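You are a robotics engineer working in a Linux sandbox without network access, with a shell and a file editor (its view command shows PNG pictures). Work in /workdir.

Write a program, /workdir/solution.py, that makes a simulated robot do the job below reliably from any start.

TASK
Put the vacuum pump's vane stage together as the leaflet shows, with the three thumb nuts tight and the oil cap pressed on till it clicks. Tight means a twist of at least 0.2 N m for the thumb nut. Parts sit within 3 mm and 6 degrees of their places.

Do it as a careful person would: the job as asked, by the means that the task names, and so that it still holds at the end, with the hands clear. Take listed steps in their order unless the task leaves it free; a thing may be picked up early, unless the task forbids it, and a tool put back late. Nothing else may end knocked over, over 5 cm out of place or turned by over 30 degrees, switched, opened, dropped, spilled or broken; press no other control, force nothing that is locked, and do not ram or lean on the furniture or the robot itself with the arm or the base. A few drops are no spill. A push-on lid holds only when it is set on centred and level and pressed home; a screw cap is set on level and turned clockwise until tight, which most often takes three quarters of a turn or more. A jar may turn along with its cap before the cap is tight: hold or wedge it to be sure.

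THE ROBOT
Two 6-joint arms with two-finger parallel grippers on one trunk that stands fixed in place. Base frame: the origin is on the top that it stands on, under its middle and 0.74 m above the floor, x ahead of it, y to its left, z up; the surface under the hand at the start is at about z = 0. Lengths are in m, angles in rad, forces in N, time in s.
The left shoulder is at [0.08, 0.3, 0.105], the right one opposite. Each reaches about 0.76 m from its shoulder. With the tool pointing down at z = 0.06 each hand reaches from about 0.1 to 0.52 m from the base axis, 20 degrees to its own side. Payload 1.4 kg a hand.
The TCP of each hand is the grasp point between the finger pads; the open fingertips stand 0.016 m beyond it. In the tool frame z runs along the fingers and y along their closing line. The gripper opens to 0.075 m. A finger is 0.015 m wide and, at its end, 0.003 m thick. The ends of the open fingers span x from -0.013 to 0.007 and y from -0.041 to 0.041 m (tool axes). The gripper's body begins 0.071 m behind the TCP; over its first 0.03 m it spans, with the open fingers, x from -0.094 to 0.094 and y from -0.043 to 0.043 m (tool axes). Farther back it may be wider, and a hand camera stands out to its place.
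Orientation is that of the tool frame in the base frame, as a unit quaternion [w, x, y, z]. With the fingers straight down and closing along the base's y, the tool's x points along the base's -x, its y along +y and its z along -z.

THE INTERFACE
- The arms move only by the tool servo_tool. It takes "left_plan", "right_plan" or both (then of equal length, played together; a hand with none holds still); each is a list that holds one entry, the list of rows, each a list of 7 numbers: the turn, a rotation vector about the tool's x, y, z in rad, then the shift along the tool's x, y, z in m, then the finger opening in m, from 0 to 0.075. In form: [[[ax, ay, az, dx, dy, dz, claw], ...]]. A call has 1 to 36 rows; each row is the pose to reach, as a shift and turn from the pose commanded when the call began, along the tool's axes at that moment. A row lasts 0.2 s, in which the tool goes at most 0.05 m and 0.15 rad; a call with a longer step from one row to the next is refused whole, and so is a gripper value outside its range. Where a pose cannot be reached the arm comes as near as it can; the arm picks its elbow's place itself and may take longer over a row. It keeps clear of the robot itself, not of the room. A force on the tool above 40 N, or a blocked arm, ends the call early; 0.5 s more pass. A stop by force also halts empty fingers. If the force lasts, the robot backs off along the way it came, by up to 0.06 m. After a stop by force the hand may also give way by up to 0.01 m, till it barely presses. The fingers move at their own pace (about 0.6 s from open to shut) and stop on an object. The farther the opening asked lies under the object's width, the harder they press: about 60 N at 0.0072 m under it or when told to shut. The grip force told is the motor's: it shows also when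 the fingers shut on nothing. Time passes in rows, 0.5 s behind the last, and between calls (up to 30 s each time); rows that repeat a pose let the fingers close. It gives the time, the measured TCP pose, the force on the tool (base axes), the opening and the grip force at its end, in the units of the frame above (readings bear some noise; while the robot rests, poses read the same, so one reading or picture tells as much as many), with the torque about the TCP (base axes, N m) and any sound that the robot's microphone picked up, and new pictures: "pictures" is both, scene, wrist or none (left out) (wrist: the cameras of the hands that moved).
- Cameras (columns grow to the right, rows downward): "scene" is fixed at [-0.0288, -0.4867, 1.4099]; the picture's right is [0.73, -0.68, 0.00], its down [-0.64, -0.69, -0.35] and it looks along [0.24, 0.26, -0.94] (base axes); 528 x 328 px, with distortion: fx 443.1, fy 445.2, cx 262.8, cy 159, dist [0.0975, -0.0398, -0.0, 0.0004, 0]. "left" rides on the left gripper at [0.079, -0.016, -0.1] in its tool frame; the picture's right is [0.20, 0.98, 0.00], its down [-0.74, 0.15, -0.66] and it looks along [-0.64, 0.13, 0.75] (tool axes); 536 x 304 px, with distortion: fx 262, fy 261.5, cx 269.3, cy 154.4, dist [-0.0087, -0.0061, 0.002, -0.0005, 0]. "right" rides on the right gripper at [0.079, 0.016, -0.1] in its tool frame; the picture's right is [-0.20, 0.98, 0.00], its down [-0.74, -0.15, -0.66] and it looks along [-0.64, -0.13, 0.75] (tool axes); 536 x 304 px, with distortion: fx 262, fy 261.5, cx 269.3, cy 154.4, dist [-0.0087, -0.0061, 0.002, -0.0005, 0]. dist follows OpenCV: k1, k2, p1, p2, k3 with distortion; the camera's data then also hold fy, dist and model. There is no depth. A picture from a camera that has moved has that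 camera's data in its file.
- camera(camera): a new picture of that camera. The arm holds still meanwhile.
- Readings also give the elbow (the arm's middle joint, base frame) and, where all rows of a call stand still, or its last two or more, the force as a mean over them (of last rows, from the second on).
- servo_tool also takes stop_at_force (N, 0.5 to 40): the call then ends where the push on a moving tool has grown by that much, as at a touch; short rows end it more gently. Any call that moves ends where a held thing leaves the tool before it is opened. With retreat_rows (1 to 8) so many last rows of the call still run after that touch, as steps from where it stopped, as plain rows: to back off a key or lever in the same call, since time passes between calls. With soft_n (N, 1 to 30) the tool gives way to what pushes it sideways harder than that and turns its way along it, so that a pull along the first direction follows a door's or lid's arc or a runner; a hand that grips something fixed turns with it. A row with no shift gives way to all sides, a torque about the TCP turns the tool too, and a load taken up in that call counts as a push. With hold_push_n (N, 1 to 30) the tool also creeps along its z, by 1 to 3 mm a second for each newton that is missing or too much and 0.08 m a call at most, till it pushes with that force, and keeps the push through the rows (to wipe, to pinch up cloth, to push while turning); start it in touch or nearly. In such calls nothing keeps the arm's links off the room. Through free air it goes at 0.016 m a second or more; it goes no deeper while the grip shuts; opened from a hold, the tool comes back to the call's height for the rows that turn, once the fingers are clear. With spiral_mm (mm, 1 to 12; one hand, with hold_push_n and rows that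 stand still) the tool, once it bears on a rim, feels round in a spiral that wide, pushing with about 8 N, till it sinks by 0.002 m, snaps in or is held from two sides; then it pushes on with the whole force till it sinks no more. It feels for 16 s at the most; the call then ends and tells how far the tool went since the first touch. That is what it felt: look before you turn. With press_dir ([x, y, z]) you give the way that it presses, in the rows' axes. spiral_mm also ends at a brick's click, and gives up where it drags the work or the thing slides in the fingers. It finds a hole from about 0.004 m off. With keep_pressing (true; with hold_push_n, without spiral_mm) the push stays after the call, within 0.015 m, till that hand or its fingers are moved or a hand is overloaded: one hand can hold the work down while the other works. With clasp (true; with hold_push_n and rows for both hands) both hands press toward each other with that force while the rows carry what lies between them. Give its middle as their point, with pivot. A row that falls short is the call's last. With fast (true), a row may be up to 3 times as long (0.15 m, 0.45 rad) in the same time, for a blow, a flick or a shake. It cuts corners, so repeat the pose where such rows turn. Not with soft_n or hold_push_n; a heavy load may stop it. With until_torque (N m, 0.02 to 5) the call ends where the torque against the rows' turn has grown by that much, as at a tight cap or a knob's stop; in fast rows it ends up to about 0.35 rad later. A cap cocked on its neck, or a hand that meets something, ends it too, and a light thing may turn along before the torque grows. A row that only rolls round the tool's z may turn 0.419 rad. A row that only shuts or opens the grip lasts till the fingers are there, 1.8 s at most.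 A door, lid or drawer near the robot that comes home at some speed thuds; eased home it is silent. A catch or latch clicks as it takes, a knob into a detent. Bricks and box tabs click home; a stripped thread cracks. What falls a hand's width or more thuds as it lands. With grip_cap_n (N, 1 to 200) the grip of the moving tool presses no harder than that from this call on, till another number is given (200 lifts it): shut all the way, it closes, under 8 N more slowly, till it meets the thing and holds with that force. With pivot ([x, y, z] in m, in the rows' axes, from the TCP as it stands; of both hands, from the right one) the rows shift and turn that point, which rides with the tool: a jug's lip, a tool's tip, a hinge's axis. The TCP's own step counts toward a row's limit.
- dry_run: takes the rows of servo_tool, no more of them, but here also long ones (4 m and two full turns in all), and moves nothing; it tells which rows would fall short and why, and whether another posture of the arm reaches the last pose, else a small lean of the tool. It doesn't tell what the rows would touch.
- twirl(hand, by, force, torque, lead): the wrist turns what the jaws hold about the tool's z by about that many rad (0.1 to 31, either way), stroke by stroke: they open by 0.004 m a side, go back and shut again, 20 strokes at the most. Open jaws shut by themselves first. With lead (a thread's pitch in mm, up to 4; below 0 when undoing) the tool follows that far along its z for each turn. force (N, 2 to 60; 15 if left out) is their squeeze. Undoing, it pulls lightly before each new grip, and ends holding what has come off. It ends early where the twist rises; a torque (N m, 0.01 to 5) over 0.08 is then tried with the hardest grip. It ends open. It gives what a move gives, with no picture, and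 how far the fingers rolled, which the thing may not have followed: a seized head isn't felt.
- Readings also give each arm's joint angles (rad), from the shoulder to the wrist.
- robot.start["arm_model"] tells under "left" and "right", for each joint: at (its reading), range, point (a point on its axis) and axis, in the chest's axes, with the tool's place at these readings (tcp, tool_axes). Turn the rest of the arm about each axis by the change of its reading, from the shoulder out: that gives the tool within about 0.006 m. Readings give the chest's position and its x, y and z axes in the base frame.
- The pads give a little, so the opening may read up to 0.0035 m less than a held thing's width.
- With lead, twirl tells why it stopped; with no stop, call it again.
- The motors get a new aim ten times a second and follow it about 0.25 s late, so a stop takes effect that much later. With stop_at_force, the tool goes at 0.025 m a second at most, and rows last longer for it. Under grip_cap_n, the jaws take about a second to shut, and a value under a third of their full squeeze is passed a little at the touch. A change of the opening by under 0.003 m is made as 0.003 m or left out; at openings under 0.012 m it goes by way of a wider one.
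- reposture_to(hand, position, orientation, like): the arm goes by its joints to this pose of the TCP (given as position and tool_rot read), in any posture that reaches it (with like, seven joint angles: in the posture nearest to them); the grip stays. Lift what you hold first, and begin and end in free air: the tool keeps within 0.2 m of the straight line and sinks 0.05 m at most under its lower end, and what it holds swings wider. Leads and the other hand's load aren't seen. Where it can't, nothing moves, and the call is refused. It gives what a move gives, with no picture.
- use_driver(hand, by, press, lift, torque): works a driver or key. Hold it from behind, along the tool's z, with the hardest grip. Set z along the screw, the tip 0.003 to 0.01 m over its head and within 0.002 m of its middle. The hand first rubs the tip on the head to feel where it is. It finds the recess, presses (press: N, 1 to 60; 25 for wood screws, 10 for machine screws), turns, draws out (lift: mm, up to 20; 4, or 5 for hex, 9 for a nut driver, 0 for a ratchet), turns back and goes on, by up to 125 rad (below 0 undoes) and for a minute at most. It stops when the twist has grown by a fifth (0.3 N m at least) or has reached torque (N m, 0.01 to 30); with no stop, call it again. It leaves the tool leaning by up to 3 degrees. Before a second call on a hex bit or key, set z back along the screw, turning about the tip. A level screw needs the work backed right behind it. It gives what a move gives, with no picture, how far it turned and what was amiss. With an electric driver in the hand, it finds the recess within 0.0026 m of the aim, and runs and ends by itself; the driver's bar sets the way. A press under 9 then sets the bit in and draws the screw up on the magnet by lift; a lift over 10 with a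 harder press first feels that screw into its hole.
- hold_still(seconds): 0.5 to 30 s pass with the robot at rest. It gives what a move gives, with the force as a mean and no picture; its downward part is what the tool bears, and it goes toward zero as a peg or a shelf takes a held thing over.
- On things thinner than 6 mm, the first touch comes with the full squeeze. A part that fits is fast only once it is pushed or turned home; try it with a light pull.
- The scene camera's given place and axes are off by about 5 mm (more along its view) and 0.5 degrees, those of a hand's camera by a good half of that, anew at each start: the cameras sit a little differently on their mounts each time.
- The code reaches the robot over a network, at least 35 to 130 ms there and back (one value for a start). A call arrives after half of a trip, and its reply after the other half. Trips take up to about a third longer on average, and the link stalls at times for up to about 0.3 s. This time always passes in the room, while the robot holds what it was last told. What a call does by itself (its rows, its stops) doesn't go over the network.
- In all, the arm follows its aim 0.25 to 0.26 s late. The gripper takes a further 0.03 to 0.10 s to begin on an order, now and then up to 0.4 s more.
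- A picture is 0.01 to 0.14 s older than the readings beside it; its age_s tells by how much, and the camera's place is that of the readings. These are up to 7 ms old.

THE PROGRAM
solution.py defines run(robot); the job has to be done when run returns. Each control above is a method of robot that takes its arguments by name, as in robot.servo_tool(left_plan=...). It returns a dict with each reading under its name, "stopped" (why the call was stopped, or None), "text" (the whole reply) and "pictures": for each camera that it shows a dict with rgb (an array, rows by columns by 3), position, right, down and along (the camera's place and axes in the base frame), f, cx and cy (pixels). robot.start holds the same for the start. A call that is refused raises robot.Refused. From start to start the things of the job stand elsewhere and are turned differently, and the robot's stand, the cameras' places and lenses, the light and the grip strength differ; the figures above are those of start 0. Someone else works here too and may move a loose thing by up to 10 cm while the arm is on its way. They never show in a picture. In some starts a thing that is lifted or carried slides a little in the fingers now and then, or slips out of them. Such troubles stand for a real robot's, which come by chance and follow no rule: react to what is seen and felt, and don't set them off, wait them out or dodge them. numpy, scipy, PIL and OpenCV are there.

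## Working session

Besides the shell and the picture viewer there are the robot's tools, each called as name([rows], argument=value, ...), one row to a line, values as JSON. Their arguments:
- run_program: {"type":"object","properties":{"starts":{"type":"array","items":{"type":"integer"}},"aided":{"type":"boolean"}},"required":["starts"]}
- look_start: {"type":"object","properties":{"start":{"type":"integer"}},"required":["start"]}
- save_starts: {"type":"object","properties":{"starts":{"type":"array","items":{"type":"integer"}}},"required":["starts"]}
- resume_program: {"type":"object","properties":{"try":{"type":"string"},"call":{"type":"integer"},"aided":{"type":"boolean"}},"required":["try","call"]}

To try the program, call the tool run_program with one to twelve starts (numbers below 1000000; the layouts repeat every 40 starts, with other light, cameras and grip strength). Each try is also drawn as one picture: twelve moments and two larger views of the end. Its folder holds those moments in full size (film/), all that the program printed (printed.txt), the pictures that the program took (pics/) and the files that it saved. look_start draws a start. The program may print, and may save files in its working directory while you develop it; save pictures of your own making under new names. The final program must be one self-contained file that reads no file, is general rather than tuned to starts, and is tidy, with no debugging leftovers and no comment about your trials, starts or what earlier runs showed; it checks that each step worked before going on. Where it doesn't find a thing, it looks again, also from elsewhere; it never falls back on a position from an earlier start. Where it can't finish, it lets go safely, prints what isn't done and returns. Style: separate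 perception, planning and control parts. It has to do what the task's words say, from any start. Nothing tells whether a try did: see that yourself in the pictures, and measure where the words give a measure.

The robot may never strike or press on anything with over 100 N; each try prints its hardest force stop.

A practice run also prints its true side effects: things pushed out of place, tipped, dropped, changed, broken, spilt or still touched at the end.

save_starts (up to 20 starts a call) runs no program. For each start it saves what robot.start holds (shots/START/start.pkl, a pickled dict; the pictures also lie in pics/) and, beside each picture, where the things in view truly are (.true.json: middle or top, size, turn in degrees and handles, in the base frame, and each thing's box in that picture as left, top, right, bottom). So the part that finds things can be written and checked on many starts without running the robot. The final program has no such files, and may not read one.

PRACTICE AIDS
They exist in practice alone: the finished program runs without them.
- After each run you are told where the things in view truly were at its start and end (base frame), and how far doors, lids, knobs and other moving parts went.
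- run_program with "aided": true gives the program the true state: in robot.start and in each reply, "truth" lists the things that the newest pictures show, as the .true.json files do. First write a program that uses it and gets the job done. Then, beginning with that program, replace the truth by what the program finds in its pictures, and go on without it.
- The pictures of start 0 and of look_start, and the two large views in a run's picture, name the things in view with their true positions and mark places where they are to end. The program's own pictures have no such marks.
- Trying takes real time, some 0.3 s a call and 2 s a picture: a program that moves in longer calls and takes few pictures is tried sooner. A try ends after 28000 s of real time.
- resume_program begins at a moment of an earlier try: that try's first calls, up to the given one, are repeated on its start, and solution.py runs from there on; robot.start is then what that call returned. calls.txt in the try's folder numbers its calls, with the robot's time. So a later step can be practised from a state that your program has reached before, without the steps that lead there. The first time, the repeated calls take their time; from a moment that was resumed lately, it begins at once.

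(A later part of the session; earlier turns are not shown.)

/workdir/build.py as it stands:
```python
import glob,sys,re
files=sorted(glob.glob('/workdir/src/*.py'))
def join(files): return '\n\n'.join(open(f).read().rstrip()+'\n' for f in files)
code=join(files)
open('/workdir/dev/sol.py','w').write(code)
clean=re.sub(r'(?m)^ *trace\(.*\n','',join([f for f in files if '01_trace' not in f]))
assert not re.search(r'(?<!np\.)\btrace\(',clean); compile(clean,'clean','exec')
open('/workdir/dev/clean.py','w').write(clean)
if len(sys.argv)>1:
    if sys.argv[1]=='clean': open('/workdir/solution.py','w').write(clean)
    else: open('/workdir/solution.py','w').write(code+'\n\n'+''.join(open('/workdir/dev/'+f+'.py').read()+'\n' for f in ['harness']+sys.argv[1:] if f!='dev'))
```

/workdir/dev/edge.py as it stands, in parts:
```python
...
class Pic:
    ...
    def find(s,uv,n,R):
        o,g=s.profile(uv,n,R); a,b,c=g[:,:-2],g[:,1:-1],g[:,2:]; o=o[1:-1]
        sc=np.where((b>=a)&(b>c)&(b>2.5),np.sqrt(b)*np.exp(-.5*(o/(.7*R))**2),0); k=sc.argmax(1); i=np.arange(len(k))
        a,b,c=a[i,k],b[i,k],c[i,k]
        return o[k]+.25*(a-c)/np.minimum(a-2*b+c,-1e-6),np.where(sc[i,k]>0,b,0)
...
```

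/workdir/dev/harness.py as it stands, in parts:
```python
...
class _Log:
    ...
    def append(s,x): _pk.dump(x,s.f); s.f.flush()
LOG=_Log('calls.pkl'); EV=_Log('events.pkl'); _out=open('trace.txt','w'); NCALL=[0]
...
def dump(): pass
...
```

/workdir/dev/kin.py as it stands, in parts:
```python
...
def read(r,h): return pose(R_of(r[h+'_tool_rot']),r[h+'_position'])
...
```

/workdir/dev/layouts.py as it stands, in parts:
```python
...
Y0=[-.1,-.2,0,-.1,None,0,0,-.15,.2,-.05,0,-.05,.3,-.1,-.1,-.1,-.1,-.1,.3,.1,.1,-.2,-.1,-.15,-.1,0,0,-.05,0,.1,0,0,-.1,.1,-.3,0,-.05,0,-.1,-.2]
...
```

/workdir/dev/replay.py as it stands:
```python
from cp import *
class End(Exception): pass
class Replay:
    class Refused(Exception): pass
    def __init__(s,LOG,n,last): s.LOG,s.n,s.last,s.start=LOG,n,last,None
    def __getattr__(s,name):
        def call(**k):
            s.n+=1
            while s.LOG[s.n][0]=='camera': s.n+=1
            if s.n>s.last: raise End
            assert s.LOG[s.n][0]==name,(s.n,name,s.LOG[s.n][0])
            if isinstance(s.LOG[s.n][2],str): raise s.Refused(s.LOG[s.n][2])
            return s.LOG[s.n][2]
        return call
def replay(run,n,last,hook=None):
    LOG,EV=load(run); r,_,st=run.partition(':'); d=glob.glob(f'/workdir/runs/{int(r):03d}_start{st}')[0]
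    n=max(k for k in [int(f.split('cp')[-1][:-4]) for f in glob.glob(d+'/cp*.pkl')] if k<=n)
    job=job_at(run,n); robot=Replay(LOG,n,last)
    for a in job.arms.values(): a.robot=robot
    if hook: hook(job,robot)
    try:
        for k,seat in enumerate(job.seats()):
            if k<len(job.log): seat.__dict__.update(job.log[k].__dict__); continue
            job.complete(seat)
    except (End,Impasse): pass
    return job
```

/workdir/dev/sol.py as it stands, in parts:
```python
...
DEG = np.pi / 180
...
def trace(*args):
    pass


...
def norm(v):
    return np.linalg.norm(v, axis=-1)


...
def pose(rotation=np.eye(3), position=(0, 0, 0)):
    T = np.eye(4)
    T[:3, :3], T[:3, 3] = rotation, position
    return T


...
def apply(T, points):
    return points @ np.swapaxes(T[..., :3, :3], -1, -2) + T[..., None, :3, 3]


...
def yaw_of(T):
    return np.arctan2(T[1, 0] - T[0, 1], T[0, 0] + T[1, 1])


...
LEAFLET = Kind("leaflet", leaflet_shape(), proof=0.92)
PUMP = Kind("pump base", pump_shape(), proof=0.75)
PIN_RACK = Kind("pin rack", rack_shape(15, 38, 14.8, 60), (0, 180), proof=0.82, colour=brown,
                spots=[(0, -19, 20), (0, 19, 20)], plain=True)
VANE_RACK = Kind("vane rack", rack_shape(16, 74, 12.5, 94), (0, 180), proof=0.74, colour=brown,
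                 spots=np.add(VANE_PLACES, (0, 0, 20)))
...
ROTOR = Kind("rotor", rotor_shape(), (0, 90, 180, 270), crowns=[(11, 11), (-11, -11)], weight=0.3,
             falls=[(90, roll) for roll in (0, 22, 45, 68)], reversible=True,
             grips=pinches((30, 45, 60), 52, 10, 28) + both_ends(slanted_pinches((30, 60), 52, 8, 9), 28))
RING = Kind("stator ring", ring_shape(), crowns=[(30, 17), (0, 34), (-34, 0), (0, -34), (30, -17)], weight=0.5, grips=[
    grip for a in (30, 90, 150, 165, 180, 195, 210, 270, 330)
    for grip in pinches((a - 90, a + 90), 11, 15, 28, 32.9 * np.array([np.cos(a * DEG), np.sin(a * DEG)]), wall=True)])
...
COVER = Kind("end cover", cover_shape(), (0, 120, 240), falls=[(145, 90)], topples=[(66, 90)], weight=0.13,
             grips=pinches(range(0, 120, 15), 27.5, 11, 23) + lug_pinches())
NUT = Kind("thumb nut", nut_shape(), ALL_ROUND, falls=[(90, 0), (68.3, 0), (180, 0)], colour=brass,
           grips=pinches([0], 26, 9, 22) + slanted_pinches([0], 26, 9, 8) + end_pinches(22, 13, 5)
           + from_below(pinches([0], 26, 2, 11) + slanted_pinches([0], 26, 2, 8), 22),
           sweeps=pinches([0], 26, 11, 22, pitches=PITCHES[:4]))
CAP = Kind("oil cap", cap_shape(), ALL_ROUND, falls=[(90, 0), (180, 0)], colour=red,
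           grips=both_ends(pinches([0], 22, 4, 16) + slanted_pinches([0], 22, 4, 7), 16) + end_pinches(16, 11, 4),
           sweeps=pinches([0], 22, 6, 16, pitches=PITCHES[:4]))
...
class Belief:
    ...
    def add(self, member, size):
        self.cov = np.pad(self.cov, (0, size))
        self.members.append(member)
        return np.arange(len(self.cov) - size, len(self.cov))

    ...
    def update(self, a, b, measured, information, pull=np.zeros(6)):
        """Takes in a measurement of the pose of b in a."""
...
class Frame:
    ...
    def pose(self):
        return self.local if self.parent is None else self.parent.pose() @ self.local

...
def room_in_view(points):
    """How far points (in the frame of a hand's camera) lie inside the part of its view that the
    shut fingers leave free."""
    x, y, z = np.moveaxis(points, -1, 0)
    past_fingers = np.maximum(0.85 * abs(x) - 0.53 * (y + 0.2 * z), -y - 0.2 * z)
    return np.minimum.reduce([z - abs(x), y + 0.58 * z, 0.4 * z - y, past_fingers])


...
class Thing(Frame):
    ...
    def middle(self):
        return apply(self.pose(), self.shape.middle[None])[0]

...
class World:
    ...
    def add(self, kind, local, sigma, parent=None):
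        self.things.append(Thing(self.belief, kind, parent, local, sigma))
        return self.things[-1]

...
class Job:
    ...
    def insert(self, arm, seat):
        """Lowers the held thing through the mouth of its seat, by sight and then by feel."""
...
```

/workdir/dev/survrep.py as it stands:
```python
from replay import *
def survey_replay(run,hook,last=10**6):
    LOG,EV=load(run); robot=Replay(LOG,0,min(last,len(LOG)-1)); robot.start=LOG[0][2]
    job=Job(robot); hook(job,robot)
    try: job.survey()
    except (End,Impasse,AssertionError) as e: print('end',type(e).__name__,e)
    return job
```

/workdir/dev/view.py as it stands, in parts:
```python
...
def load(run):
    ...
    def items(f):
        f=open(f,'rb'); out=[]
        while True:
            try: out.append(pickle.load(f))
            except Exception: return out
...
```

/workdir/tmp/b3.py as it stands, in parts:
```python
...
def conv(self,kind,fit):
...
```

View /workdir/tmp/a.png

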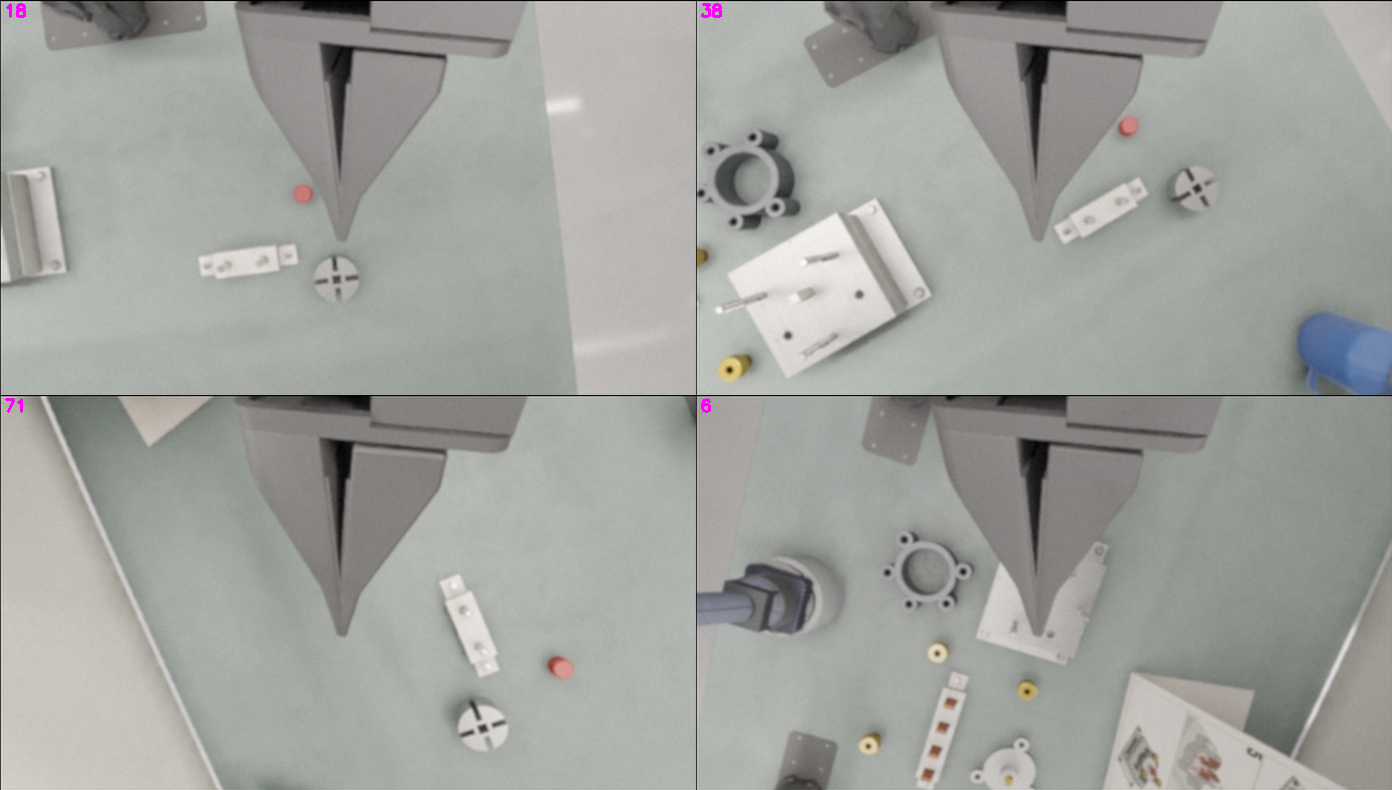

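```bash
cd /workdir && python - <<'E'
import glob,re,collections,numpy as np,os
d=collections.defaultdict(list); ends=[]
for f in sorted(glob.glob('runs/0[34]*/trace.txt')):
    t=open(f).read(); i=t.find('CHECKPOINT')
    if 'found leaflet' not in t[:i] and 'found pump' not in t[:i]: continue
    rows=re.findall(r'\[(\d+)\] found ([a-z ]+) ([\d.]+) (\d+)',t[:i])
    for c,n,s,l in rows: d[n].append(float(s))
    ends.append((int(rows[-1][0]),rows[-1][1],f.split('/')[1]))
for n,v in d.items(): print(n,len(v),np.quantile(v,[0,.05,.25,.5,.9]).round(2))
print(len(ends),sorted(ends)[-14:]); print(np.quantile([e[0] for e in ends],[.5,.9]))
print(len(glob.glob('runs/*/calls.pkl')),[ (f.split('/')[1],os.path.getsize(f)>>20) for f in sorted(glob.glob('runs/04*/calls.pkl'))][-30:])
E
df -h /workdir | tail -1
```

```text
pump base 105 [0.75 0.76 0.79 0.82 0.88]
rotor 105 [0.71 0.73 0.81 0.85 0.9 ]
thumb nut 315 [0.7  0.75 0.81 0.85 0.9 ]
oil cap 105 [0.7  0.71 0.73 0.75 0.82]
stator ring 105 [0.71 0.72 0.77 0.81 0.86]
leaflet 105 [0.92 0.94 0.97 0.98 1.  ]
pin rack 105 [0.89 0.9  0.92 0.94 0.97]
end cover 105 [0.71 0.71 0.76 0.79 0.82]
vane rack 105 [0.85 0.86 0.88 0.9  0.92]
105 [(28, 'vane rack', '032_start35'), (30, 'pump base', '033_start35'), (31, 'vane rack', '033_start2'), (31, 'vane rack', '035_start2'), (31, 'vane rack', '039_start42'), (32, 'vane rack', '043_start82'), (35, 'oil cap', '040_start56'), (37, 'oil cap', '040_start49'), (41, 'stator ring', '040_start50'), (41, 'stator ring', '042_start50'), (55, 'end cover', '041_start68'), (71, 'oil cap', '048_start100'), (71, 'thumb nut', '036_start63'), (75, 'pump base', '041_start62')]
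[21. 31.]
18 [('040_start57', 20), ('044_start89', 15), ('048_start100', 14)]
/dev/vda        252G  3.3G   78G   4% /
```

```bash
cd /workdir && cat > dev/surv.py <<'E'
_dr=dev_run
def run(robot):
    Job.finish=lambda s: None
    _dr(robot,stop=lambda job,seat: True)
E
python build.py full surv; ls -la runs/*/calls.pkl | awk '{print $9}' | cut -d/ -f2 | tr '\n' ' '; cat dev/layouts.py | head -20
```

```text
026_start34 027_start23 029_start23 030_start10 032_start31 033_start2 033_start26 033_start5 034_start0 035_start20 035_start27 035_start37 037_start63 038_start58 039_start64 040_start57 044_start89 048_start100 import json,numpy as np
Y0=[-.1,-.2,0,-.1,None,0,0,-.15,.2,-.05,0,-.05,.3,-.1,-.1,-.1,-.1,-.1,.3,.1,.1,-.2,-.1,-.15,-.1,0,0,-.05,0,.1,0,0,-.1,.1,-.3,0,-.05,0,-.1,-.2]
def layout(s):
    T={}
    for c in('scene','left','right'):
        for t in json.load(open(f'/workdir/shots/{s%40}/pics/000_{c}.true.json'))['things']: T[(t['name'],tuple(t['centre']))]=t
    return list(T.values())
```

run_program(starts=[62,63,68,50,49,56,201,211,214,217,225,233], aided=true)

```text
start 62: the program ran to its end; ended at 217 s after 75 calls; force stops 0; side effects: none; picture: runs/049_start62/film.png
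truly, at the start (base frame, m): dowel pin middle [0.38, 0.232, 0.021], turned -90.0 degrees; dowel pin middle [0.38, 0.188, 0.021], turned -90.0 degrees; slotted rotor middle [0.207, 0.233, 0.014], turned -16.0 degrees; stator ring middle [0.12, -0.104, 0.014], turned 91.0 degrees; vane middle [0.23, -0.283, 0.018], turned 0.0 degrees; vane middle [0.23, -0.321, 0.018], turned 0.0 degrees; vane middle [0.23, -0.359, 0.018], turned 0.0 degrees; vane middle [0.23, -0.397, 0.018], turned 0.0 degrees; end cover middle [0.324, -0.554, 0.016], turned 61.0 degrees; thumb nut middle [0.432, -0.263, 0.011], turned 28.0 degrees; thumb nut middle [0.295, -0.374, 0.011], turned 78.0 degrees; thumb nut middle [0.382, -0.232, 0.011], turned 62.0 degrees; oil cap middle [0.463, -0.08, 0.008], turned 63.0 degrees; leaflet middle [0.617, -0.349, 0.133], turned -90.0 degrees; oil can middle [0.66, 0.4, 0.093], turned -75.0 degrees
truly, at the end (base frame, m): slotted rotor middle [0.207, 0.233, 0.014], turned -16.0 degrees; stator ring middle [0.12, -0.104, 0.014], turned 91.0 degrees; vane middle [0.23, -0.283, 0.018], turned 0.0 degrees; vane middle [0.23, -0.321, 0.018], turned 0.0 degrees; vane middle [0.23, -0.359, 0.018], turned 0.0 degrees; vane middle [0.23, -0.397, 0.018], turned 0.0 degrees; end cover middle [0.324, -0.554, 0.016], turned 61.0 degrees; thumb nut middle [0.432, -0.263, 0.011], turned 28.0 degrees; thumb nut middle [0.295, -0.374, 0.011], turned 78.0 degrees; thumb nut middle [0.382, -0.232, 0.011], turned 62.0 degrees; oil cap middle [0.463, -0.08, 0.008], turned 63.0 degrees; leaflet middle [0.617, -0.349, 0.133], turned -90.0 degrees

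start 63: the program ran to its end; ended at 223 s after 74 calls; force stops 0; side effects: none; picture: runs/049_start63/film.png
truly, at the start (base frame, m): dowel pin middle [0.38, 0.182, 0.021], turned -90.0 degrees; dowel pin middle [0.38, 0.138, 0.021], turned -90.0 degrees; slotted rotor middle [0.224, 0.177, 0.014], turned -79.0 degrees; stator ring middle [0.403, 0.024, 0.014], turned -9.0 degrees; vane middle [0.23, -0.333, 0.018], turned 0.0 degrees; vane middle [0.23, -0.371, 0.018], turned 0.0 degrees; vane middle [0.23, -0.409, 0.018], turned 0.0 degrees; vane middle [0.23, -0.447, 0.018], turned 0.0 degrees; end cover middle [0.406, -0.317, 0.016], turned -75.0 degrees; thumb nut middle [0.14, -0.149, 0.011], turned 159.0 degrees; thumb nut middle [0.131, -0.331, 0.011], turned 91.0 degrees; thumb nut middle [0.378, -0.146, 0.011], turned 47.0 degrees; oil cap middle [0.186, -0.01, 0.008], turned -86.0 degrees; oil can middle [0.66, 0.35, 0.093], turned -75.0 degrees; leaflet middle [0.605, -0.326, 0.133], turned -95.0 degrees
truly, at the end (base frame, m): slotted rotor middle [0.224, 0.177, 0.014], turned -79.0 degrees; stator ring middle [0.403, 0.024, 0.014], turned -9.0 degrees; vane middle [0.23, -0.333, 0.018], turned 0.0 degrees; vane middle [0.23, -0.371, 0.018], turned 0.0 degrees; vane middle [0.23, -0.409, 0.018], turned 0.0 degrees; vane middle [0.23, -0.447, 0.018], turned 0.0 degrees; end cover middle [0.406, -0.317, 0.016], turned -75.0 degrees; thumb nut middle [0.14, -0.149, 0.011], turned 159.0 degrees; thumb nut middle [0.131, -0.331, 0.011], turned 91.0 degrees; thumb nut middle [0.378, -0.146, 0.011], turned 47.0 degrees; oil cap middle [0.186, -0.01, 0.008], turned -86.0 degrees; leaflet middle [0.605, -0.326, 0.133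], turned -95.0 degrees; parts bin middle [0.62, -0.73, 0.063], turned -92.0 degrees

start 68: the program ran to its end; ended at 267 s after 88 calls; force stops 0; side effects: none; picture: runs/049_start68/film.png
truly, at the start (base frame, m): dowel pin middle [0.38, 0.332, 0.021], turned -90.0 degrees; dowel pin middle [0.38, 0.288, 0.021], turned -90.0 degrees; slotted rotor middle [0.512, 0.276, 0.014], turned -34.0 degrees; stator ring middle [0.18, -0.099, 0.014], turned 29.0 degrees; vane middle [0.23, -0.183, 0.018], turned 0.0 degrees; vane middle [0.23, -0.221, 0.018], turned 0.0 degrees; vane middle [0.23, -0.259, 0.018], turned 0.0 degrees; vane middle [0.23, -0.297, 0.018], turned 0.0 degrees; end cover middle [0.358, -0.38, 0.016], turned 97.0 degrees; thumb nut middle [0.325, -0.13, 0.011], turned -157.0 degrees; thumb nut middle [0.415, 0.056, 0.011], turned -158.0 degrees; thumb nut middle [0.448, -0.102, 0.011], turned 15.0 degrees; oil cap middle [0.308, 0.166, 0.008], turned 147.0 degrees; leaflet middle [0.615, -0.206, 0.133], turned -97.0 degrees; oil can middle [0.66, 0.5, 0.093], turned -75.0 degrees; parts bin middle [0.62, -0.58, 0.063], turned -92.0 degrees
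truly, at the end (base frame, m): slotted rotor middle [0.512, 0.276, 0.014], turned -34.0 degrees; stator ring middle [0.18, -0.099, 0.014], turned 29.0 degrees; vane middle [0.23, -0.183, 0.018], turned 0.0 degrees; vane middle [0.23, -0.221, 0.018], turned 0.0 degrees; vane middle [0.23, -0.259, 0.018], turned 0.0 degrees; vane middle [0.23, -0.297, 0.018], turned 0.0 degrees; end cover middle [0.358, -0.38, 0.016], turned 97.0 degrees; thumb nut middle [0.325, -0.13, 0.011], turned -157.0 degrees; thumb nut middle [0.415, 0.056, 0.011], turned -158.0 degrees; thumb nut middle [0.448, -0.102, 0.011], turned 15.0 degrees; oil cap middle [0.308, 0.166, 0.008], turned 147.0 degrees
"solution.py", line 2138, in search
    raise Impasse("found no " + ", no ".join(kind.name for kind in kinds))
<run_path>.Impasse: found no end cover

start 50: the program ran to its end; ended at 110 s after 33 calls; force stops 0; side effects: none; picture: runs/049_start50/film.png
truly, at the start (base frame, m): dowel pin middle [0.38, 0.332, 0.021], turned -90.0 degrees; dowel pin middle [0.38, 0.288, 0.021], turned -90.0 degrees; stator ring middle [0.132, -0.109, 0.014], turned -56.0 degrees; vane middle [0.23, -0.297, 0.018], turned 0.0 degrees; end cover middle [0.357, -0.324, 0.016], turned 172.0 degrees; thumb nut middle [0.446, 0.012, 0.011], turned 88.0 degrees; thumb nut middle [0.176, 0.039, 0.011], turned -175.0 degrees; thumb nut middle [0.441, -0.066, 0.011], turned -95.0 degrees; oil cap middle [0.372, 0.178, 0.008], turned 14.0 degrees; leaflet middle [0.615, -0.166, 0.133], turned -95.0 degrees; oil can middle [0.66, 0.5, 0.093], turned -75.0 degrees; parts bin middle [0.62, -0.58, 0.063], turned -92.0 degrees
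truly, at the end (base frame, m): slotted rotor middle [0.166, 0.364, 0.014], turned -35.0 degrees; stator ring middle [0.132, -0.109, 0.014], turned -56.0 degrees; vane middle [0.23, -0.297, 0.018], turned 0.0 degrees; end cover middle [0.357, -0.324, 0.016], turned 172.0 degrees; thumb nut middle [0.446, 0.012, 0.011], turned 88.0 degrees; thumb nut middle [0.176, 0.039, 0.011], turned -175.0 degrees; thumb nut middle [0.441, -0.066, 0.011], turned -95.0 degrees; oil cap middle [0.372, 0.178, 0.008], turned 14.0 degrees

start 49: the program ran to its end; ended at 55 s after 19 calls; force stops 0; side effects: none; picture: runs/049_start49/film.png
truly, at the start (base frame, m): dowel pin middle [0.38, 0.282, 0.021], turned -90.0 degrees; dowel pin middle [0.38, 0.238, 0.021], turned -90.0 degrees; slotted rotor middle [0.573, 0.072, 0.014], turned -8.0 degrees; stator ring middle [0.462, 0.038, 0.014], turned 61.0 degrees; end cover middle [0.121, -0.105, 0.016], turned -12.0 degrees; thumb nut middle [0.148, 0.077, 0.011], turned -178.0 degrees; thumb nut middle [0.284, -0.281, 0.011], turned 161.0 degrees; thumb nut middle [0.425, -0.217, 0.011], turned -27.0 degrees; oil cap middle [0.416, -0.123, 0.008], turned 152.0 degrees; leaflet middle [0.56, -0.275, 0.133], turned -91.0 degrees; oil can middle [0.66, 0.45, 0.093], turned -75.0 degrees; parts bin middle [0.62, -0.63, 0.063], turned -92.0 degrees
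truly, at the end (base frame, m): dowel pin middle [0.38, 0.282, 0.021], turned -90.0 degrees; dowel pin middle [0.38, 0.238, 0.021], turned -90.0 degrees; slotted rotor middle [0.573, 0.072, 0.014], turned -8.0 degrees; stator ring middle [0.462, 0.038, 0.014], turned 61.0 degrees; end cover middle [0.121, -0.105, 0.016], turned -12.0 degrees; thumb nut middle [0.148, 0.077, 0.011], turned -178.0 degrees; thumb nut middle [0.284, -0.281, 0.011], turned 161.0 degrees; thumb nut middle [0.425, -0.217, 0.011], turned -27.0 degrees; oil cap middle [0.416, -0.123, 0.008], turned 152.0 degrees; leaflet middle [0.56, -0.275, 0.133], turned -91.0 degrees; oil can middle [0.66, 0.45, 0.093], turned -75.0 degrees

start 56: the program ran to its end; ended at 58 s after 19 calls; force stops 0; side effects: none; picture: runs/049_start56/film.png
truly, at the start (base frame, m): dowel pin middle [0.38, 0.232, 0.021], turned -90.0 degrees; dowel pin middle [0.38, 0.188, 0.021], turned -90.0 degrees; slotted rotor middle [0.205, 0.102, 0.014], turned -97.0 degrees; stator ring middle [0.536, 0.094, 0.014], turned 25.0 degrees; vane middle [0.23, -0.283, 0.018], turned 0.0 degrees; vane middle [0.23, -0.321, 0.018], turned 0.0 degrees; vane middle [0.23, -0.359, 0.018], turned 0.0 degrees; vane middle [0.23, -0.397, 0.018], turned 0.0 degrees; end cover middle [0.333, -0.392, 0.016], turned 130.0 degrees; thumb nut middle [0.415, -0.262, 0.011], turned -23.0 degrees; thumb nut middle [0.188, -0.182, 0.011], turned -101.0 degrees; thumb nut middle [0.185, -0.015, 0.011], turned -85.0 degrees; oil cap middle [0.099, 0.155, 0.008], turned -140.0 degrees; leaflet middle [0.552, -0.33, 0.133], turned -92.0 degrees; oil can middle [0.66, 0.4, 0.093], turned -75.0 degrees
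truly, at the end (base frame, m): dowel pin middle [0.38, 0.232, 0.021], turned -90.0 degrees; slotted rotor middle [0.205, 0.102, 0.014], turned -97.0 degrees; stator ring middle [0.536, 0.094, 0.014], turned 25.0 degrees; vane middle [0.23, -0.283, 0.018], turned 0.0 degrees; vane middle [0.23, -0.321, 0.018], turned 0.0 degrees; vane middle [0.23, -0.359, 0.018], turned 0.0 degrees; vane middle [0.23, -0.397, 0.018], turned 0.0 degrees; end cover middle [0.333, -0.392, 0.016], turned 130.0 degrees; thumb nut middle [0.415, -0.262, 0.011], turned -23.0 degrees; thumb nut middle [0.188, -0.182, 0.011], turned -101.0 degrees; thumb nut middle [0.185, -0.015, 0.011], turned -85.0 degrees; oil cap middle [0.099, 0.155, 0.008], turned -140.0 degrees; leaflet middle [0.552, -0.33, 0.133], turned -92.0 degrees; parts bin middle [0.62, -0.68, 0.063], turned -92.0 degrees

start 201: the program ran to its end; ended at 75 s after 22 calls; force stops 0; side effects: none; picture: runs/049_start201/film.png
truly, at the start (base frame, m): dowel pin middle [0.38, 0.132, 0.021], turned -90.0 degrees; slotted rotor middle [0.568, -0.001, 0.014], turned -143.0 degrees; stator ring middle [0.266, 0.148, 0.014], turned -156.0 degrees; vane middle [0.23, -0.421, 0.018], turned 0.0 degrees; vane middle [0.23, -0.459, 0.018], turned 0.0 degrees; vane middle [0.23, -0.497, 0.018], turned 0.0 degrees; end cover middle [0.342, -0.426, 0.016], turned 174.0 degrees; thumb nut middle [0.092, -0.459, 0.011], turned 121.0 degrees; thumb nut middle [0.192, -0.133, 0.011], turned -104.0 degrees; thumb nut middle [0.36, -0.008, 0.011], turned 19.0 degrees; oil cap middle [0.297, -0.055, 0.008], turned 24.0 degrees; oil can middle [0.66, 0.3, 0.093], turned -75.0 degrees
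truly, at the end (base frame, m): dowel pin middle [0.38, 0.132, 0.021], turned -90.0 degrees; dowel pin middle [0.38, 0.088, 0.021], turned -90.0 degrees; slotted rotor middle [0.568, -0.001, 0.014], turned -143.0 degrees; stator ring middle [0.266, 0.148, 0.014], turned -156.0 degrees; vane middle [0.23, -0.383, 0.018], turned 0.0 degrees; vane middle [0.23, -0.421, 0.018], turned 0.0 degrees; vane middle [0.23, -0.459, 0.018], turned 0.0 degrees; vane middle [0.23, -0.497, 0.018], turned 0.0 degrees; end cover middle [0.342, -0.426, 0.016], turned 174.0 degrees; thumb nut middle [0.092, -0.459, 0.011], turned 121.0 degrees; thumb nut middle [0.192, -0.133, 0.011], turned -104.0 degrees; thumb nut middle [0.36, -0.008, 0.011], turned 19.0 degrees; oil cap middle [0.297, -0.055, 0.008], turned 24.0 degrees; leaflet middle [0.58, -0.357, 0.133], turned -101.0 degrees

start 211: the program ran to its end; ended at 213 s after 73 calls; force stops 0; side effects: none; picture: runs/049_start211/film.png
truly, at the start (base frame, m): dowel pin middle [0.38, 0.282, 0.021], turned -90.0 degrees; dowel pin middle [0.38, 0.238, 0.021], turned -90.0 degrees; slotted rotor middle [0.118, -0.075, 0.014], turned 54.0 degrees; stator ring middle [0.575, 0.264, 0.014], turned 58.0 degrees; end cover middle [0.443, -0.343, 0.016], turned 112.0 degrees; thumb nut middle [0.331, -0.219, 0.011], turned 86.0 degrees; thumb nut middle [0.409, -0.222, 0.011], turned 79.0 degrees; thumb nut middle [0.176, -0.199, 0.011], turned 89.0 degrees; oil cap middle [0.398, 0.061, 0.008], turned -42.0 degrees; leaflet middle [0.629, -0.264, 0.133], turned -92.0 degrees; oil can middle [0.66, 0.45, 0.093], turned -75.0 degrees; parts bin middle [0.62, -0.63, 0.063], turned -92.0 degrees
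truly, at the end (base frame, m): dowel pin middle [0.38, 0.282, 0.021], turned -90.0 degrees; dowel pin middle [0.38, 0.238, 0.021], turned -90.0 degrees; slotted rotor middle [0.118, -0.075, 0.014], turned 54.0 degrees; stator ring middle [0.575, 0.264, 0.014], turned 58.0 degrees; end cover middle [0.443, -0.343, 0.016], turned 112.0 degrees; thumb nut middle [0.331, -0.219, 0.011], turned 86.0 degrees; thumb nut middle [0.409, -0.222, 0.011], turned 79.0 degrees; thumb nut middle [0.176, -0.199, 0.011], turned 89.0 degrees; oil cap middle [0.398, 0.061, 0.008], turned -42.0 degrees

start 214: the program ran to its end; ended at 39 s after 13 calls; force stops 0; side effects: none; picture: runs/049_start214/film.png
truly, at the start (base frame, m): dowel pin middle [0.38, 0.232, 0.021], turned -90.0 degrees; dowel pin middle [0.38, 0.188, 0.021], turned -90.0 degrees; slotted rotor middle [0.147, 0.158, 0.014], turned -163.0 degrees; stator ring middle [0.529, 0.067, 0.014], turned 117.0 degrees; end cover middle [0.415, -0.513, 0.016], turned -80.0 degrees; thumb nut middle [0.388, 0.044, 0.011], turned 45.0 degrees; thumb nut middle [0.408, -0.107, 0.011], turned 59.0 degrees; thumb nut middle [0.429, -0.18, 0.011], turned 179.0 degrees; oil cap middle [0.284, 0.021, 0.008], turned 123.0 degrees; leaflet middle [0.611, -0.371, 0.133], turned -90.0 degrees; oil can middle [0.66, 0.4, 0.093], turned -75.0 degrees
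truly, at the end (base frame, m): dowel pin middle [0.38, 0.232, 0.021], turned -90.0 degrees; dowel pin middle [0.38, 0.188, 0.021], turned -90.0 degrees; slotted rotor middle [0.147, 0.158, 0.014], turned -163.0 degrees; stator ring middle [0.529, 0.067, 0.014], turned 117.0 degrees; vane middle [0.23, -0.283, 0.018], turned 0.0 degrees; end cover middle [0.415, -0.513, 0.016], turned -80.0 degrees; thumb nut middle [0.388, 0.044, 0.011], turned 45.0 degrees; thumb nut middle [0.408, -0.107, 0.011], turned 59.0 degrees; oil cap middle [0.284, 0.021, 0.008], turned 123.0 degrees

start 217: the program ran to its end; ended at 106 s after 30 calls; force stops 0; side effects: none; picture: runs/049_start217/film.png
truly, at the start (base frame, m): dowel pin middle [0.38, 0.232, 0.021], turned -90.0 degrees; dowel pin middle [0.38, 0.188, 0.021], turned -90.0 degrees; slotted rotor middle [0.291, 0.284, 0.014], turned 27.0 degrees; stator ring middle [0.252, 0.097, 0.014], turned -86.0 degrees; end cover middle [0.338, -0.535, 0.016], turned 130.0 degrees; thumb nut middle [0.41, 0.003, 0.011], turned -79.0 degrees; thumb nut middle [0.415, -0.114, 0.011], turned -138.0 degrees; thumb nut middle [0.425, -0.046, 0.011], turned 113.0 degrees; oil cap middle [0.13, -0.087, 0.008], turned 132.0 degrees; leaflet middle [0.571, -0.259, 0.133], turned -91.0 degrees; oil can middle [0.66, 0.4, 0.093], turned -75.0 degrees
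truly, at the end (base frame, m): slotted rotor middle [0.291, 0.284, 0.014], turned 27.0 degrees; stator ring middle [0.252, 0.097, 0.014], turned -86.0 degrees; vane middle [0.23, -0.283, 0.018], turned 0.0 degrees; vane middle [0.23, -0.321, 0.018], turned 0.0 degrees; vane middle [0.23, -0.359, 0.018], turned 0.0 degrees; end cover middle [0.338, -0.535, 0.016], turned 130.0 degrees; thumb nut middle [0.41, 0.003, 0.011], turned -79.0 degrees; thumb nut middle [0.415, -0.114, 0.011], turned -138.0 degrees; thumb nut middle [0.425, -0.046, 0.011], turned 113.0 degrees; oil cap middle [0.13, -0.087, 0.008], turned 132.0 degrees; leaflet middle [0.571, -0.259, 0.133], turned -91.0 degrees

start 225: the program ran to its end; ended at 74 s after 25 calls; force stops 0; side effects: none; picture: runs/049_start225/film.png
truly, at the start (base frame, m): dowel pin middle [0.38, 0.332, 0.021], turned -90.0 degrees; dowel pin middle [0.38, 0.288, 0.021], turned -90.0 degrees; slotted rotor middle [0.143, 0.173, 0.014], turned 34.0 degrees; stator ring middle [0.558, 0.154, 0.014], turned -6.0 degrees; vane middle [0.23, -0.183, 0.018], turned 0.0 degrees; vane middle [0.23, -0.221, 0.018], turned 0.0 degrees; vane middle [0.23, -0.259, 0.018], turned 0.0 degrees; vane middle [0.23, -0.297, 0.018], turned 0.0 degrees; end cover middle [0.179, -0.424, 0.016], turned 135.0 degrees; thumb nut middle [0.298, -0.162, 0.011], turned 45.0 degrees; thumb nut middle [0.419, -0.03, 0.011], turned -144.0 degrees; thumb nut middle [0.407, -0.207, 0.011], turned 100.0 degrees; leaflet middle [0.623, -0.184, 0.133], turned -83.0 degrees; oil can middle [0.66, 0.5, 0.093], turned -75.0 degrees; parts bin middle [0.62, -0.58, 0.063], turned -92.0 degrees
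truly, at the end (base frame, m): dowel pin middle [0.38, 0.332, 0.021], turned -90.0 degrees; dowel pin middle [0.38, 0.288, 0.021], turned -90.0 degrees; slotted rotor middle [0.143, 0.173, 0.014], turned 34.0 degrees; stator ring middle [0.558, 0.154, 0.014], turned -6.0 degrees; vane middle [0.23, -0.183, 0.018], turned 0.0 degrees; vane middle [0.23, -0.221, 0.018], turned 0.0 degrees; vane middle [0.23, -0.259, 0.018], turned 0.0 degrees; vane middle [0.23, -0.297, 0.018], turned 0.0 degrees; end cover middle [0.179, -0.424, 0.016], turned 135.0 degrees; thumb nut middle [0.298, -0.162, 0.011], turned 45.0 degrees; thumb nut middle [0.419, -0.03, 0.011], turned -144.0 degrees; thumb nut middle [0.407, -0.207, 0.011], turned 100.0 degrees; oil cap middle [0.309, 0.145, 0.008], turned -30.0 degrees

start 233: the program ran to its end; ended at 70 s after 23 calls; force stops 0; side effects: none; picture: runs/049_start233/film.png
truly, at the start (base frame, m): dowel pin middle [0.38, 0.432, 0.021], turned -90.0 degrees; dowel pin middle [0.38, 0.388, 0.021], turned -90.0 degrees; slotted rotor middle [0.072, 0.477, 0.014], turned 73.0 degrees; stator ring middle [0.23, 0.328, 0.014], turned 160.0 degrees; end cover middle [0.368, -0.17, 0.016], turned 146.0 degrees; thumb nut middle [0.28, -0.014, 0.011], turned 173.0 degrees; thumb nut middle [0.329, -0.052, 0.011], turned 84.0 degrees; thumb nut middle [0.394, 0.191, 0.011], turned -65.0 degrees; oil cap middle [0.146, 0.147, 0.008], turned -99.0 degrees; leaflet middle [0.612, -0.118, 0.133], turned -90.0 degrees; parts bin middle [0.62, -0.48, 0.063], turned -92.0 degrees; oil can middle [0.66, 0.6, 0.093], turned -75.0 degrees
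truly, at the end (base frame, m): slotted rotor middle [0.072, 0.477, 0.014], turned 73.0 degrees; stator ring middle [0.23, 0.328, 0.014], turned 160.0 degrees; end cover middle [0.368, -0.17, 0.016], turned 146.0 degrees; thumb nut middle [0.28, -0.014, 0.011], turned 173.0 degrees; thumb nut middle [0.329, -0.052, 0.011], turned 84.0 degrees; thumb nut middle [0.394, 0.191, 0.011], turned -65.0 degrees; oil cap middle [0.146, 0.147, 0.008], turned -99.0 degrees; parts bin middle [0.62, -0.48, 0.063], turned -92.0 degrees
```

```bash
cd /workdir; for s in 62 63 68 211 50 217; do echo $s $(grep found runs/049_start$s/trace.txt | tail -3 | sed 's/\[ *[-0-9]* *[-0-9.]*  *[-0-9.]* .*//' | tr '\n' ';'); done; cat > tmp/c4.py <<'E'
import sys; sys.path.insert(0,'/workdir/dev')
from survrep import *
from layouts import *
NAME={'oil cap':CAP,'thumb nut':NUT,'end cover':COVER,'stator ring':RING,'slotted rotor':ROTOR}
out=[]
for run in sys.argv[2:]:
    s=int(run.split(':')[1]); LOG,EV=load(run); y0=Y0[s%40] if Y0[s%40] is not None else 0
    TR={k:[] for k in NAME.values()}; seen=set()
    for e in LOG:
        for t in (e[2].get('truth') or []) if isinstance(e[2],dict) else []:
            if t['name'] in NAME and (t['name'],tuple(t['centre'])) not in seen: seen.add((t['name'],tuple(t['centre']))); TR[NAME[t['name']]].append((t['centre'][:2],t['yaw']))
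    TR.update({PUMP:[((.3,y0),0)],PIN_RACK:[((.38,y0+.31),0)],VANE_RACK:[((.23,y0-.24),0)]})
    def hook(job,robot):
        w=job.world; conv=w.is_convincing
        def c(kind,fit):
            r=conv(kind,fit)
            if kind is LEAFLET: return r
            sup=fit.support; fit.support=1; ok=conv(kind,fit); fit.support=sup
            T=w.viewer.camera.pose()@fit.T; m=apply(T,kind.shape.middle[None])[0]
            d=min([norm(m[:2]-p) for p,_ in TR[kind]]+[1])
            if d<.04 or sup>.5 and ok:
                out.append(dict(run=run,n=robot.n,hand=w.viewer.name,kind=kind.name,true=d<.04,sup=sup,len=fit.length,dist=norm(fit.T[:3,3]),room=np.mean(room_in_view(apply(fit.T,kind.shape.corners))>-.008),ok=bool(ok),m=m,yaw=yaw_of(T)/DEG,tyaw=TR[kind][0][1] if TR[kind] else 0))
            return False if robot.n<FORCE else r
        w.is_convincing=c
    FORCE=0
    try: survey_replay(run,hook)
    except IndexError: pass
pickle.dump(out,open(sys.argv[1],'wb'))
E
(OMP_NUM_THREADS=1 python tmp/c4.py tmp/s1.pkl 49:62 49:63 49:50 49:49 49:56 49:201 48:100 & OMP_NUM_THREADS=1 python tmp/c4.py tmp/s2.pkl 49:68 49:211 49:214 49:217 49:225 49:233; wait) 2>&1 | tail; python - <<'E'
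import pickle,numpy as np
O=pickle.load(open('/workdir/tmp/s1.pkl','rb'))+pickle.load(open('/workdir/tmp/s2.pkl','rb'))
for k in sorted({o['kind'] for o in O}):
    print(k,'TRUE ok:',' '.join(f"{o['sup']:.2f}" for o in sorted(O,key=lambda o:o['sup']) if o['kind']==k and o['true'] and o['ok'])[:200])
    print('    FALSE:',[(round(o['sup'],2),o['run'][3:],o['n'],(o['m'][:2]*100).round().tolist()) for o in sorted(O,key=lambda o:-o['sup']) if o['kind']==k and not o['true']][:6])
for run,k in (('49:62','pump base'),('49:63','thumb nut'),('49:68','end cover'),('49:211',None)):
    print(run,[(o['kind'][:5],o['n'],o['hand'][0],round(o['sup'],2),round(o['dist'],2),round(o['room'],2),o['ok']) for o in O if o['run']==run and o['true'] and (o['kind']==k or k is None and o['n']>20)])
E
```

```text
62 [20] found pump base 0.81 958 ;[28] found end cover 0.74 578 ;[74] found oil cap 0.73 90 ;
63 [16] found vane rack 0.86 304 ;[16] found thumb nut 0.79 42 ;[73] found thumb nut 0.76 124 ;
68 [16] found oil cap 0.71 84 ; raise Impasse("found no " + ", no ".join(kind.name for kind in kinds));<run_path>.Impasse: found no end cover;
211 [12] found stator ring 0.74 602 ;[18] found pin rack 0.91 214 ;[72] found oil cap 0.73 84 ;
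50 [18] found pump base 0.89 998 ;[28] found stator ring 0.7 698 ;[32] found rotor 0.92 264 ;
217 [24] found vane rack 0.87 306 ;[26] found end cover 0.72 498 ;[29] found pump base 0.78 998 ;
end Impasse found no end cover
end cover TRUE ok: 0.28 0.51 0.65 0.66 0.67 0.69 0.69 0.70 0.71 0.72 0.73 0.74 0.74 0.75 0.77 0.77 0.79 0.79 0.80
    FALSE: [(np.float64(0.79), '211', 8, [46.0, -29.0])]
oil cap TRUE ok: 0.25 0.59 0.60 0.60 0.60 0.61 0.61 0.64 0.64 0.65 0.66 0.66 0.67 0.67 0.67 0.68 0.68 0.68 0.69 0.69 0.70 0.70 0.71 0.71 0.72 0.72 0.73 0.73 0.74 0.75 0.80 0.82 0.83 0.86
    FALSE: [(np.float64(0.67), '211', 12, [38.0, 10.0]), (np.float64(0.56), '211', 34, [56.0, -70.0]), (np.float64(0.56), '100', 53, [51.0, -54.0]), (np.float64(0.56), '100', 12, [51.0, -50.0]), (np.float64(0.54), '211', 10, [57.0, -55.0]), (np.float64(0.54), '100', 67, [52.0, -47.0])]
pin rack TRUE ok: 0.89 0.90 0.90 0.91 0.92 0.93 0.94 0.94 0.94 0.94 0.95 0.95 0.97
    FALSE: [(np.float64(0.73), '63', 6, [30.0, -8.0]), (np.float64(0.71), '68', 8, [23.0, -21.0]), (np.float64(0.66), '100', 8, [29.0, 16.0]), (np.float64(0.62), '100', 12, [50.0, -49.0]), (np.float64(0.62), '62', 12, [31.0, -17.0]), (np.float64(0.62), '100', 14, [31.0, 3.0])]
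pump base TRUE ok: 0.68 0.71 0.71 0.72 0.72 0.73 0.75 0.76 0.77 0.77 0.78 0.78 0.79 0.79 0.80 0.81 0.81 0.83 0.87 0.89
    FALSE: [(np.float64(0.51), '217', 6, [61.0, -18.0])]
rotor TRUE ok: 0.71 0.71 0.75 0.78 0.80 0.81 0.82 0.83 0.84 0.85 0.86 0.88 0.92
    FALSE: [(np.float64(0.53), '217', 6, [51.0, -12.0])]
stator ring TRUE ok: 0.63 0.64 0.69 0.70 0.70 0.71 0.72 0.75 0.75 0.75 0.76 0.78 0.79 0.80 0.81 0.82
    FALSE: [(np.float64(0.74), '211', 12, [53.0, 32.0])]
thumb nut TRUE ok: 0.63 0.69 0.69 0.70 0.70 0.71 0.72 0.73 0.73 0.75 0.76 0.76 0.76 0.76 0.76 0.76 0.77 0.78 0.78 0.79 0.79 0.79 0.79 0.79 0.80 0.80 0.81 0.81 0.82 0.82 0.82 0.83 0.83 0.83 0.84 0.84 0.84 0.84 0.86 0.87 
    FALSE: []
vane rack TRUE ok: 0.86 0.87 0.87 0.88 0.88 0.88 0.88 0.89 0.91 0.91 0.91 0.93 0.93
    FALSE: [(np.float64(0.7), '56', 16, [51.0, -69.0]), (np.float64(0.63), '62', 8, [50.0, -69.0]), (np.float64(0.61), '211', 8, [57.0, -59.0]), (np.float64(0.52), '56', 16, [63.0, -60.0])]
49:62 [('pump ', 8, 'r', np.float64(0.75), np.float64(0.53), np.float64(0.96), True), ('pump ', 12, 'r', np.float64(0.71), np.float64(0.43), np.float64(1.0), True), ('pump ', 20, 'l', np.float64(0.81), np.float64(0.5), np.float64(0.99), True)]
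49:63 [('thumb', 6, 'l', np.float64(0.84), np.float64(0.63), np.float64(1.0), True), ('thumb', 6, 'l', np.float64(0.69), np.float64(0.57), np.float64(0.91), True), ('thumb', 6, 'l', np.float64(0.48), np.float64(0.61), np.float64(1.0), False), ('thumb', 8, 'l', np.float64(0.88), np.float64(0.53), np.float64(1.0), False), ('thumb', 8, 'l', np.float64(0.73), np.float64(0.53), np.float64(1.0), False), ('thumb', 14, 'r', np.float64(0.7), np.float64(0.54), np.float64(1.0), True), ('thumb', 16, 'r', np.float64(0.79), np.float64(0.5), np.float64(0.88), True), ('thumb', 16, 'r', np.float64(0.8), np.float64(0.49), np.float64(0.88), False), ('thumb', 18, 'r', np.float64(0.78), np.float64(0.5), np.float64(1.0), False), ('thumb', 28, 'r', np.float64(0.7), np.float64(0.52), np.float64(1.0), True), ('thumb', 30, 'r', np.float64(0.61), np.float64(0.45), np.float64(1.0), False), ('thumb', 32, 'r', np.float64(0.65), np.float64(0.39), np.float64(1.0), False), ('thumb', 40, 'r', np.float64(0.26), np.float64(0.47), np.float64(1.0), False), ('thumb', 54, 'r', np.float64(0.79), np.float64(0.43), np.float64(1.0), False), ('thumb', 57, 'r', np.float64(0.63), np.float64(0.45), np.float64(1.0), True), ('thumb', 57, 'r', np.float64(0.45), np.float64(0.49), np.float64(1.0), False), ('thumb', 69, 'r', np.float64(0.82), np.float64(0.45), np.float64(1.0), False), ('thumb', 73, 'r', np.float64(0.76), np.float64(0.51), np.float64(1.0), True)]
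49:68 [('end c', 12, 'r', np.float64(0.67), np.float64(0.47), np.float64(1.0), True), ('end c', 27, 'r', np.float64(0.69), np.float64(0.54), np.float64(1.0), True), ('end c', 41, 'l', np.float64(0.65), np.float64(0.65), np.float64(1.0), True), ('end c', 53, 'r', np.float64(0.66), np.float64(0.49), np.float64(1.0), True), ('end c', 77, 'l', np.float64(0.51), np.float64(0.64), np.float64(1.0), True), ('end c', 81, 'r', np.float64(0.69), np.float64(0.54), np.float64(0.92), True), ('end c', 85, 'r', np.float64(0.71), np.float64(0.43), np.float64(0.61), False)]
49:211 [('oil c', 36, 'r', np.float64(0.69), np.float64(0.46), np.float64(1.0), True), ('oil c', 40, 'r', np.float64(0.67), np.float64(0.64), np.float64(1.0), True), ('oil c', 46, 'l', np.float64(0.67), np.float64(0.44), np.float64(1.0), True), ('oil c', 48, 'l', np.float64(0.35), np.float64(0.55), np.float64(0.59), False), ('oil c', 64, 'l', np.float64(0.66), np.float64(0.49), np.float64(1.0), True), ('oil c', 72, 'r', np.float64(0.73), np.float64(0.5), np.float64(1.0), True)]
```

```bash
cd /workdir && python - <<'E'
import pickle,numpy as np,glob,collections
O=pickle.load(open('/workdir/tmp/s1.pkl','rb'))+pickle.load(open('/workdir/tmp/s2.pkl','rb'))
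print('pump',[(round(float(o['sup']),2),round(o['yaw']),o['ok']) for o in sorted(O,key=lambda o:o['sup']) if o['kind']=='pump base' and o['true']])
print('ring',[(round(float(o['sup']),2),round((o['yaw']-o['tyaw']-90+180)%360-180)) for o in sorted(O,key=lambda o:o['sup']) if o['kind']=='stator ring' and o['true'] and o['ok']])
D=collections.defaultdict(list)
for f in sorted(glob.glob('runs/04[0135]*/events.pkl')):
    fh=open(f,'rb'); E=[]
    try:
        while True: E.append(pickle.load(fh))
    except Exception: pass
    per=collections.defaultdict(list); gone=set()
    for e in E:
        if e['ev']!='sight': continue
        if e['held']: gone.add(e['name'])
        if e['name'] in gone or e['support']<.4: continue
        d=np.linalg.norm(e['fit'][:3,3]); b=0 if d<.2 else 1 if d<.3 else 2 if d<.4 else 3
        per[e['name'],b].append(e['support'])
    for k,v in per.items(): D[k].append(np.median(v))
for k in sorted(D):
    if k[0] in('oil cap','end cover','stator ring','thumb nut','rotor','pump base'): print(k,len(D[k]),np.quantile(D[k],[0,.05,.25,.5]).round(2))
E
```

```text
pump [(0.51, 1, False), (0.62, 178, False), (0.68, 0, True), (0.69, 0, False), (0.71, 0, True), (0.71, 0, True), (0.72, -2, True), (0.72, 0, True), (0.73, 0, True), (0.75, 0, True), (0.76, 0, True), (0.77, -1, True), (0.77, 0, True), (0.78, 1, True), (0.78, 3, False), (0.78, 1, True), (0.78, 2, False), (0.79, 5, True), (0.79, 0, True), (0.8, -1, True), (0.81, 2, True), (0.81, -1, True), (0.83, -1, True), (0.87, 2, True), (0.89, -1, True)]
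ring [(0.63, -1), (0.64, -1), (0.69, -2), (0.7, 2), (0.7, -1), (0.71, -1), (0.72, 1), (0.75, 0), (0.75, 1), (0.75, 4), (0.76, 0), (0.78, 0), (0.79, 0), (0.8, 0), (0.81, -1), (0.82, -1)]
('end cover', 0) 39 [0.56 0.56 0.63 0.65]
('end cover', 1) 32 [0.62 0.62 0.65 0.68]
('end cover', 2) 36 [0.6  0.64 0.69 0.7 ]
('end cover', 3) 32 [0.65 0.68 0.73 0.76]
('oil cap', 0) 38 [0.52 0.61 0.74 0.8 ]
('oil cap', 1) 36 [0.52 0.59 0.65 0.73]
('oil cap', 2) 8 [0.53 0.54 0.57 0.61]
('oil cap', 3) 37 [0.62 0.62 0.65 0.68]
('pump base', 0) 44 [0.72 0.77 0.8  0.81]
('pump base', 1) 44 [0.76 0.77 0.8  0.84]
('pump base', 2) 42 [0.72 0.76 0.79 0.81]
('pump base', 3) 44 [0.73 0.75 0.8  0.82]
('rotor', 0) 42 [0.65 0.72 0.74 0.78]
('rotor', 1) 24 [0.72 0.75 0.8  0.83]
('rotor', 2) 8 [0.73 0.74 0.77 0.81]
('rotor', 3) 34 [0.74 0.75 0.8  0.81]
('stator ring', 0) 41 [0.52 0.54 0.58 0.62]
('stator ring', 1) 34 [0.58 0.6  0.66 0.69]
('stator ring', 2) 35 [0.6  0.63 0.66 0.71]
('stator ring', 3) 40 [0.61 0.63 0.77 0.8 ]
('thumb nut', 0) 40 [0.6  0.64 0.69 0.71]
('thumb nut', 1) 44 [0.67 0.68 0.74 0.76]
('thumb nut', 2) 8 [0.7  0.71 0.76 0.77]
('thumb nut', 3) 44 [0.67 0.72 0.77 0.79]
```

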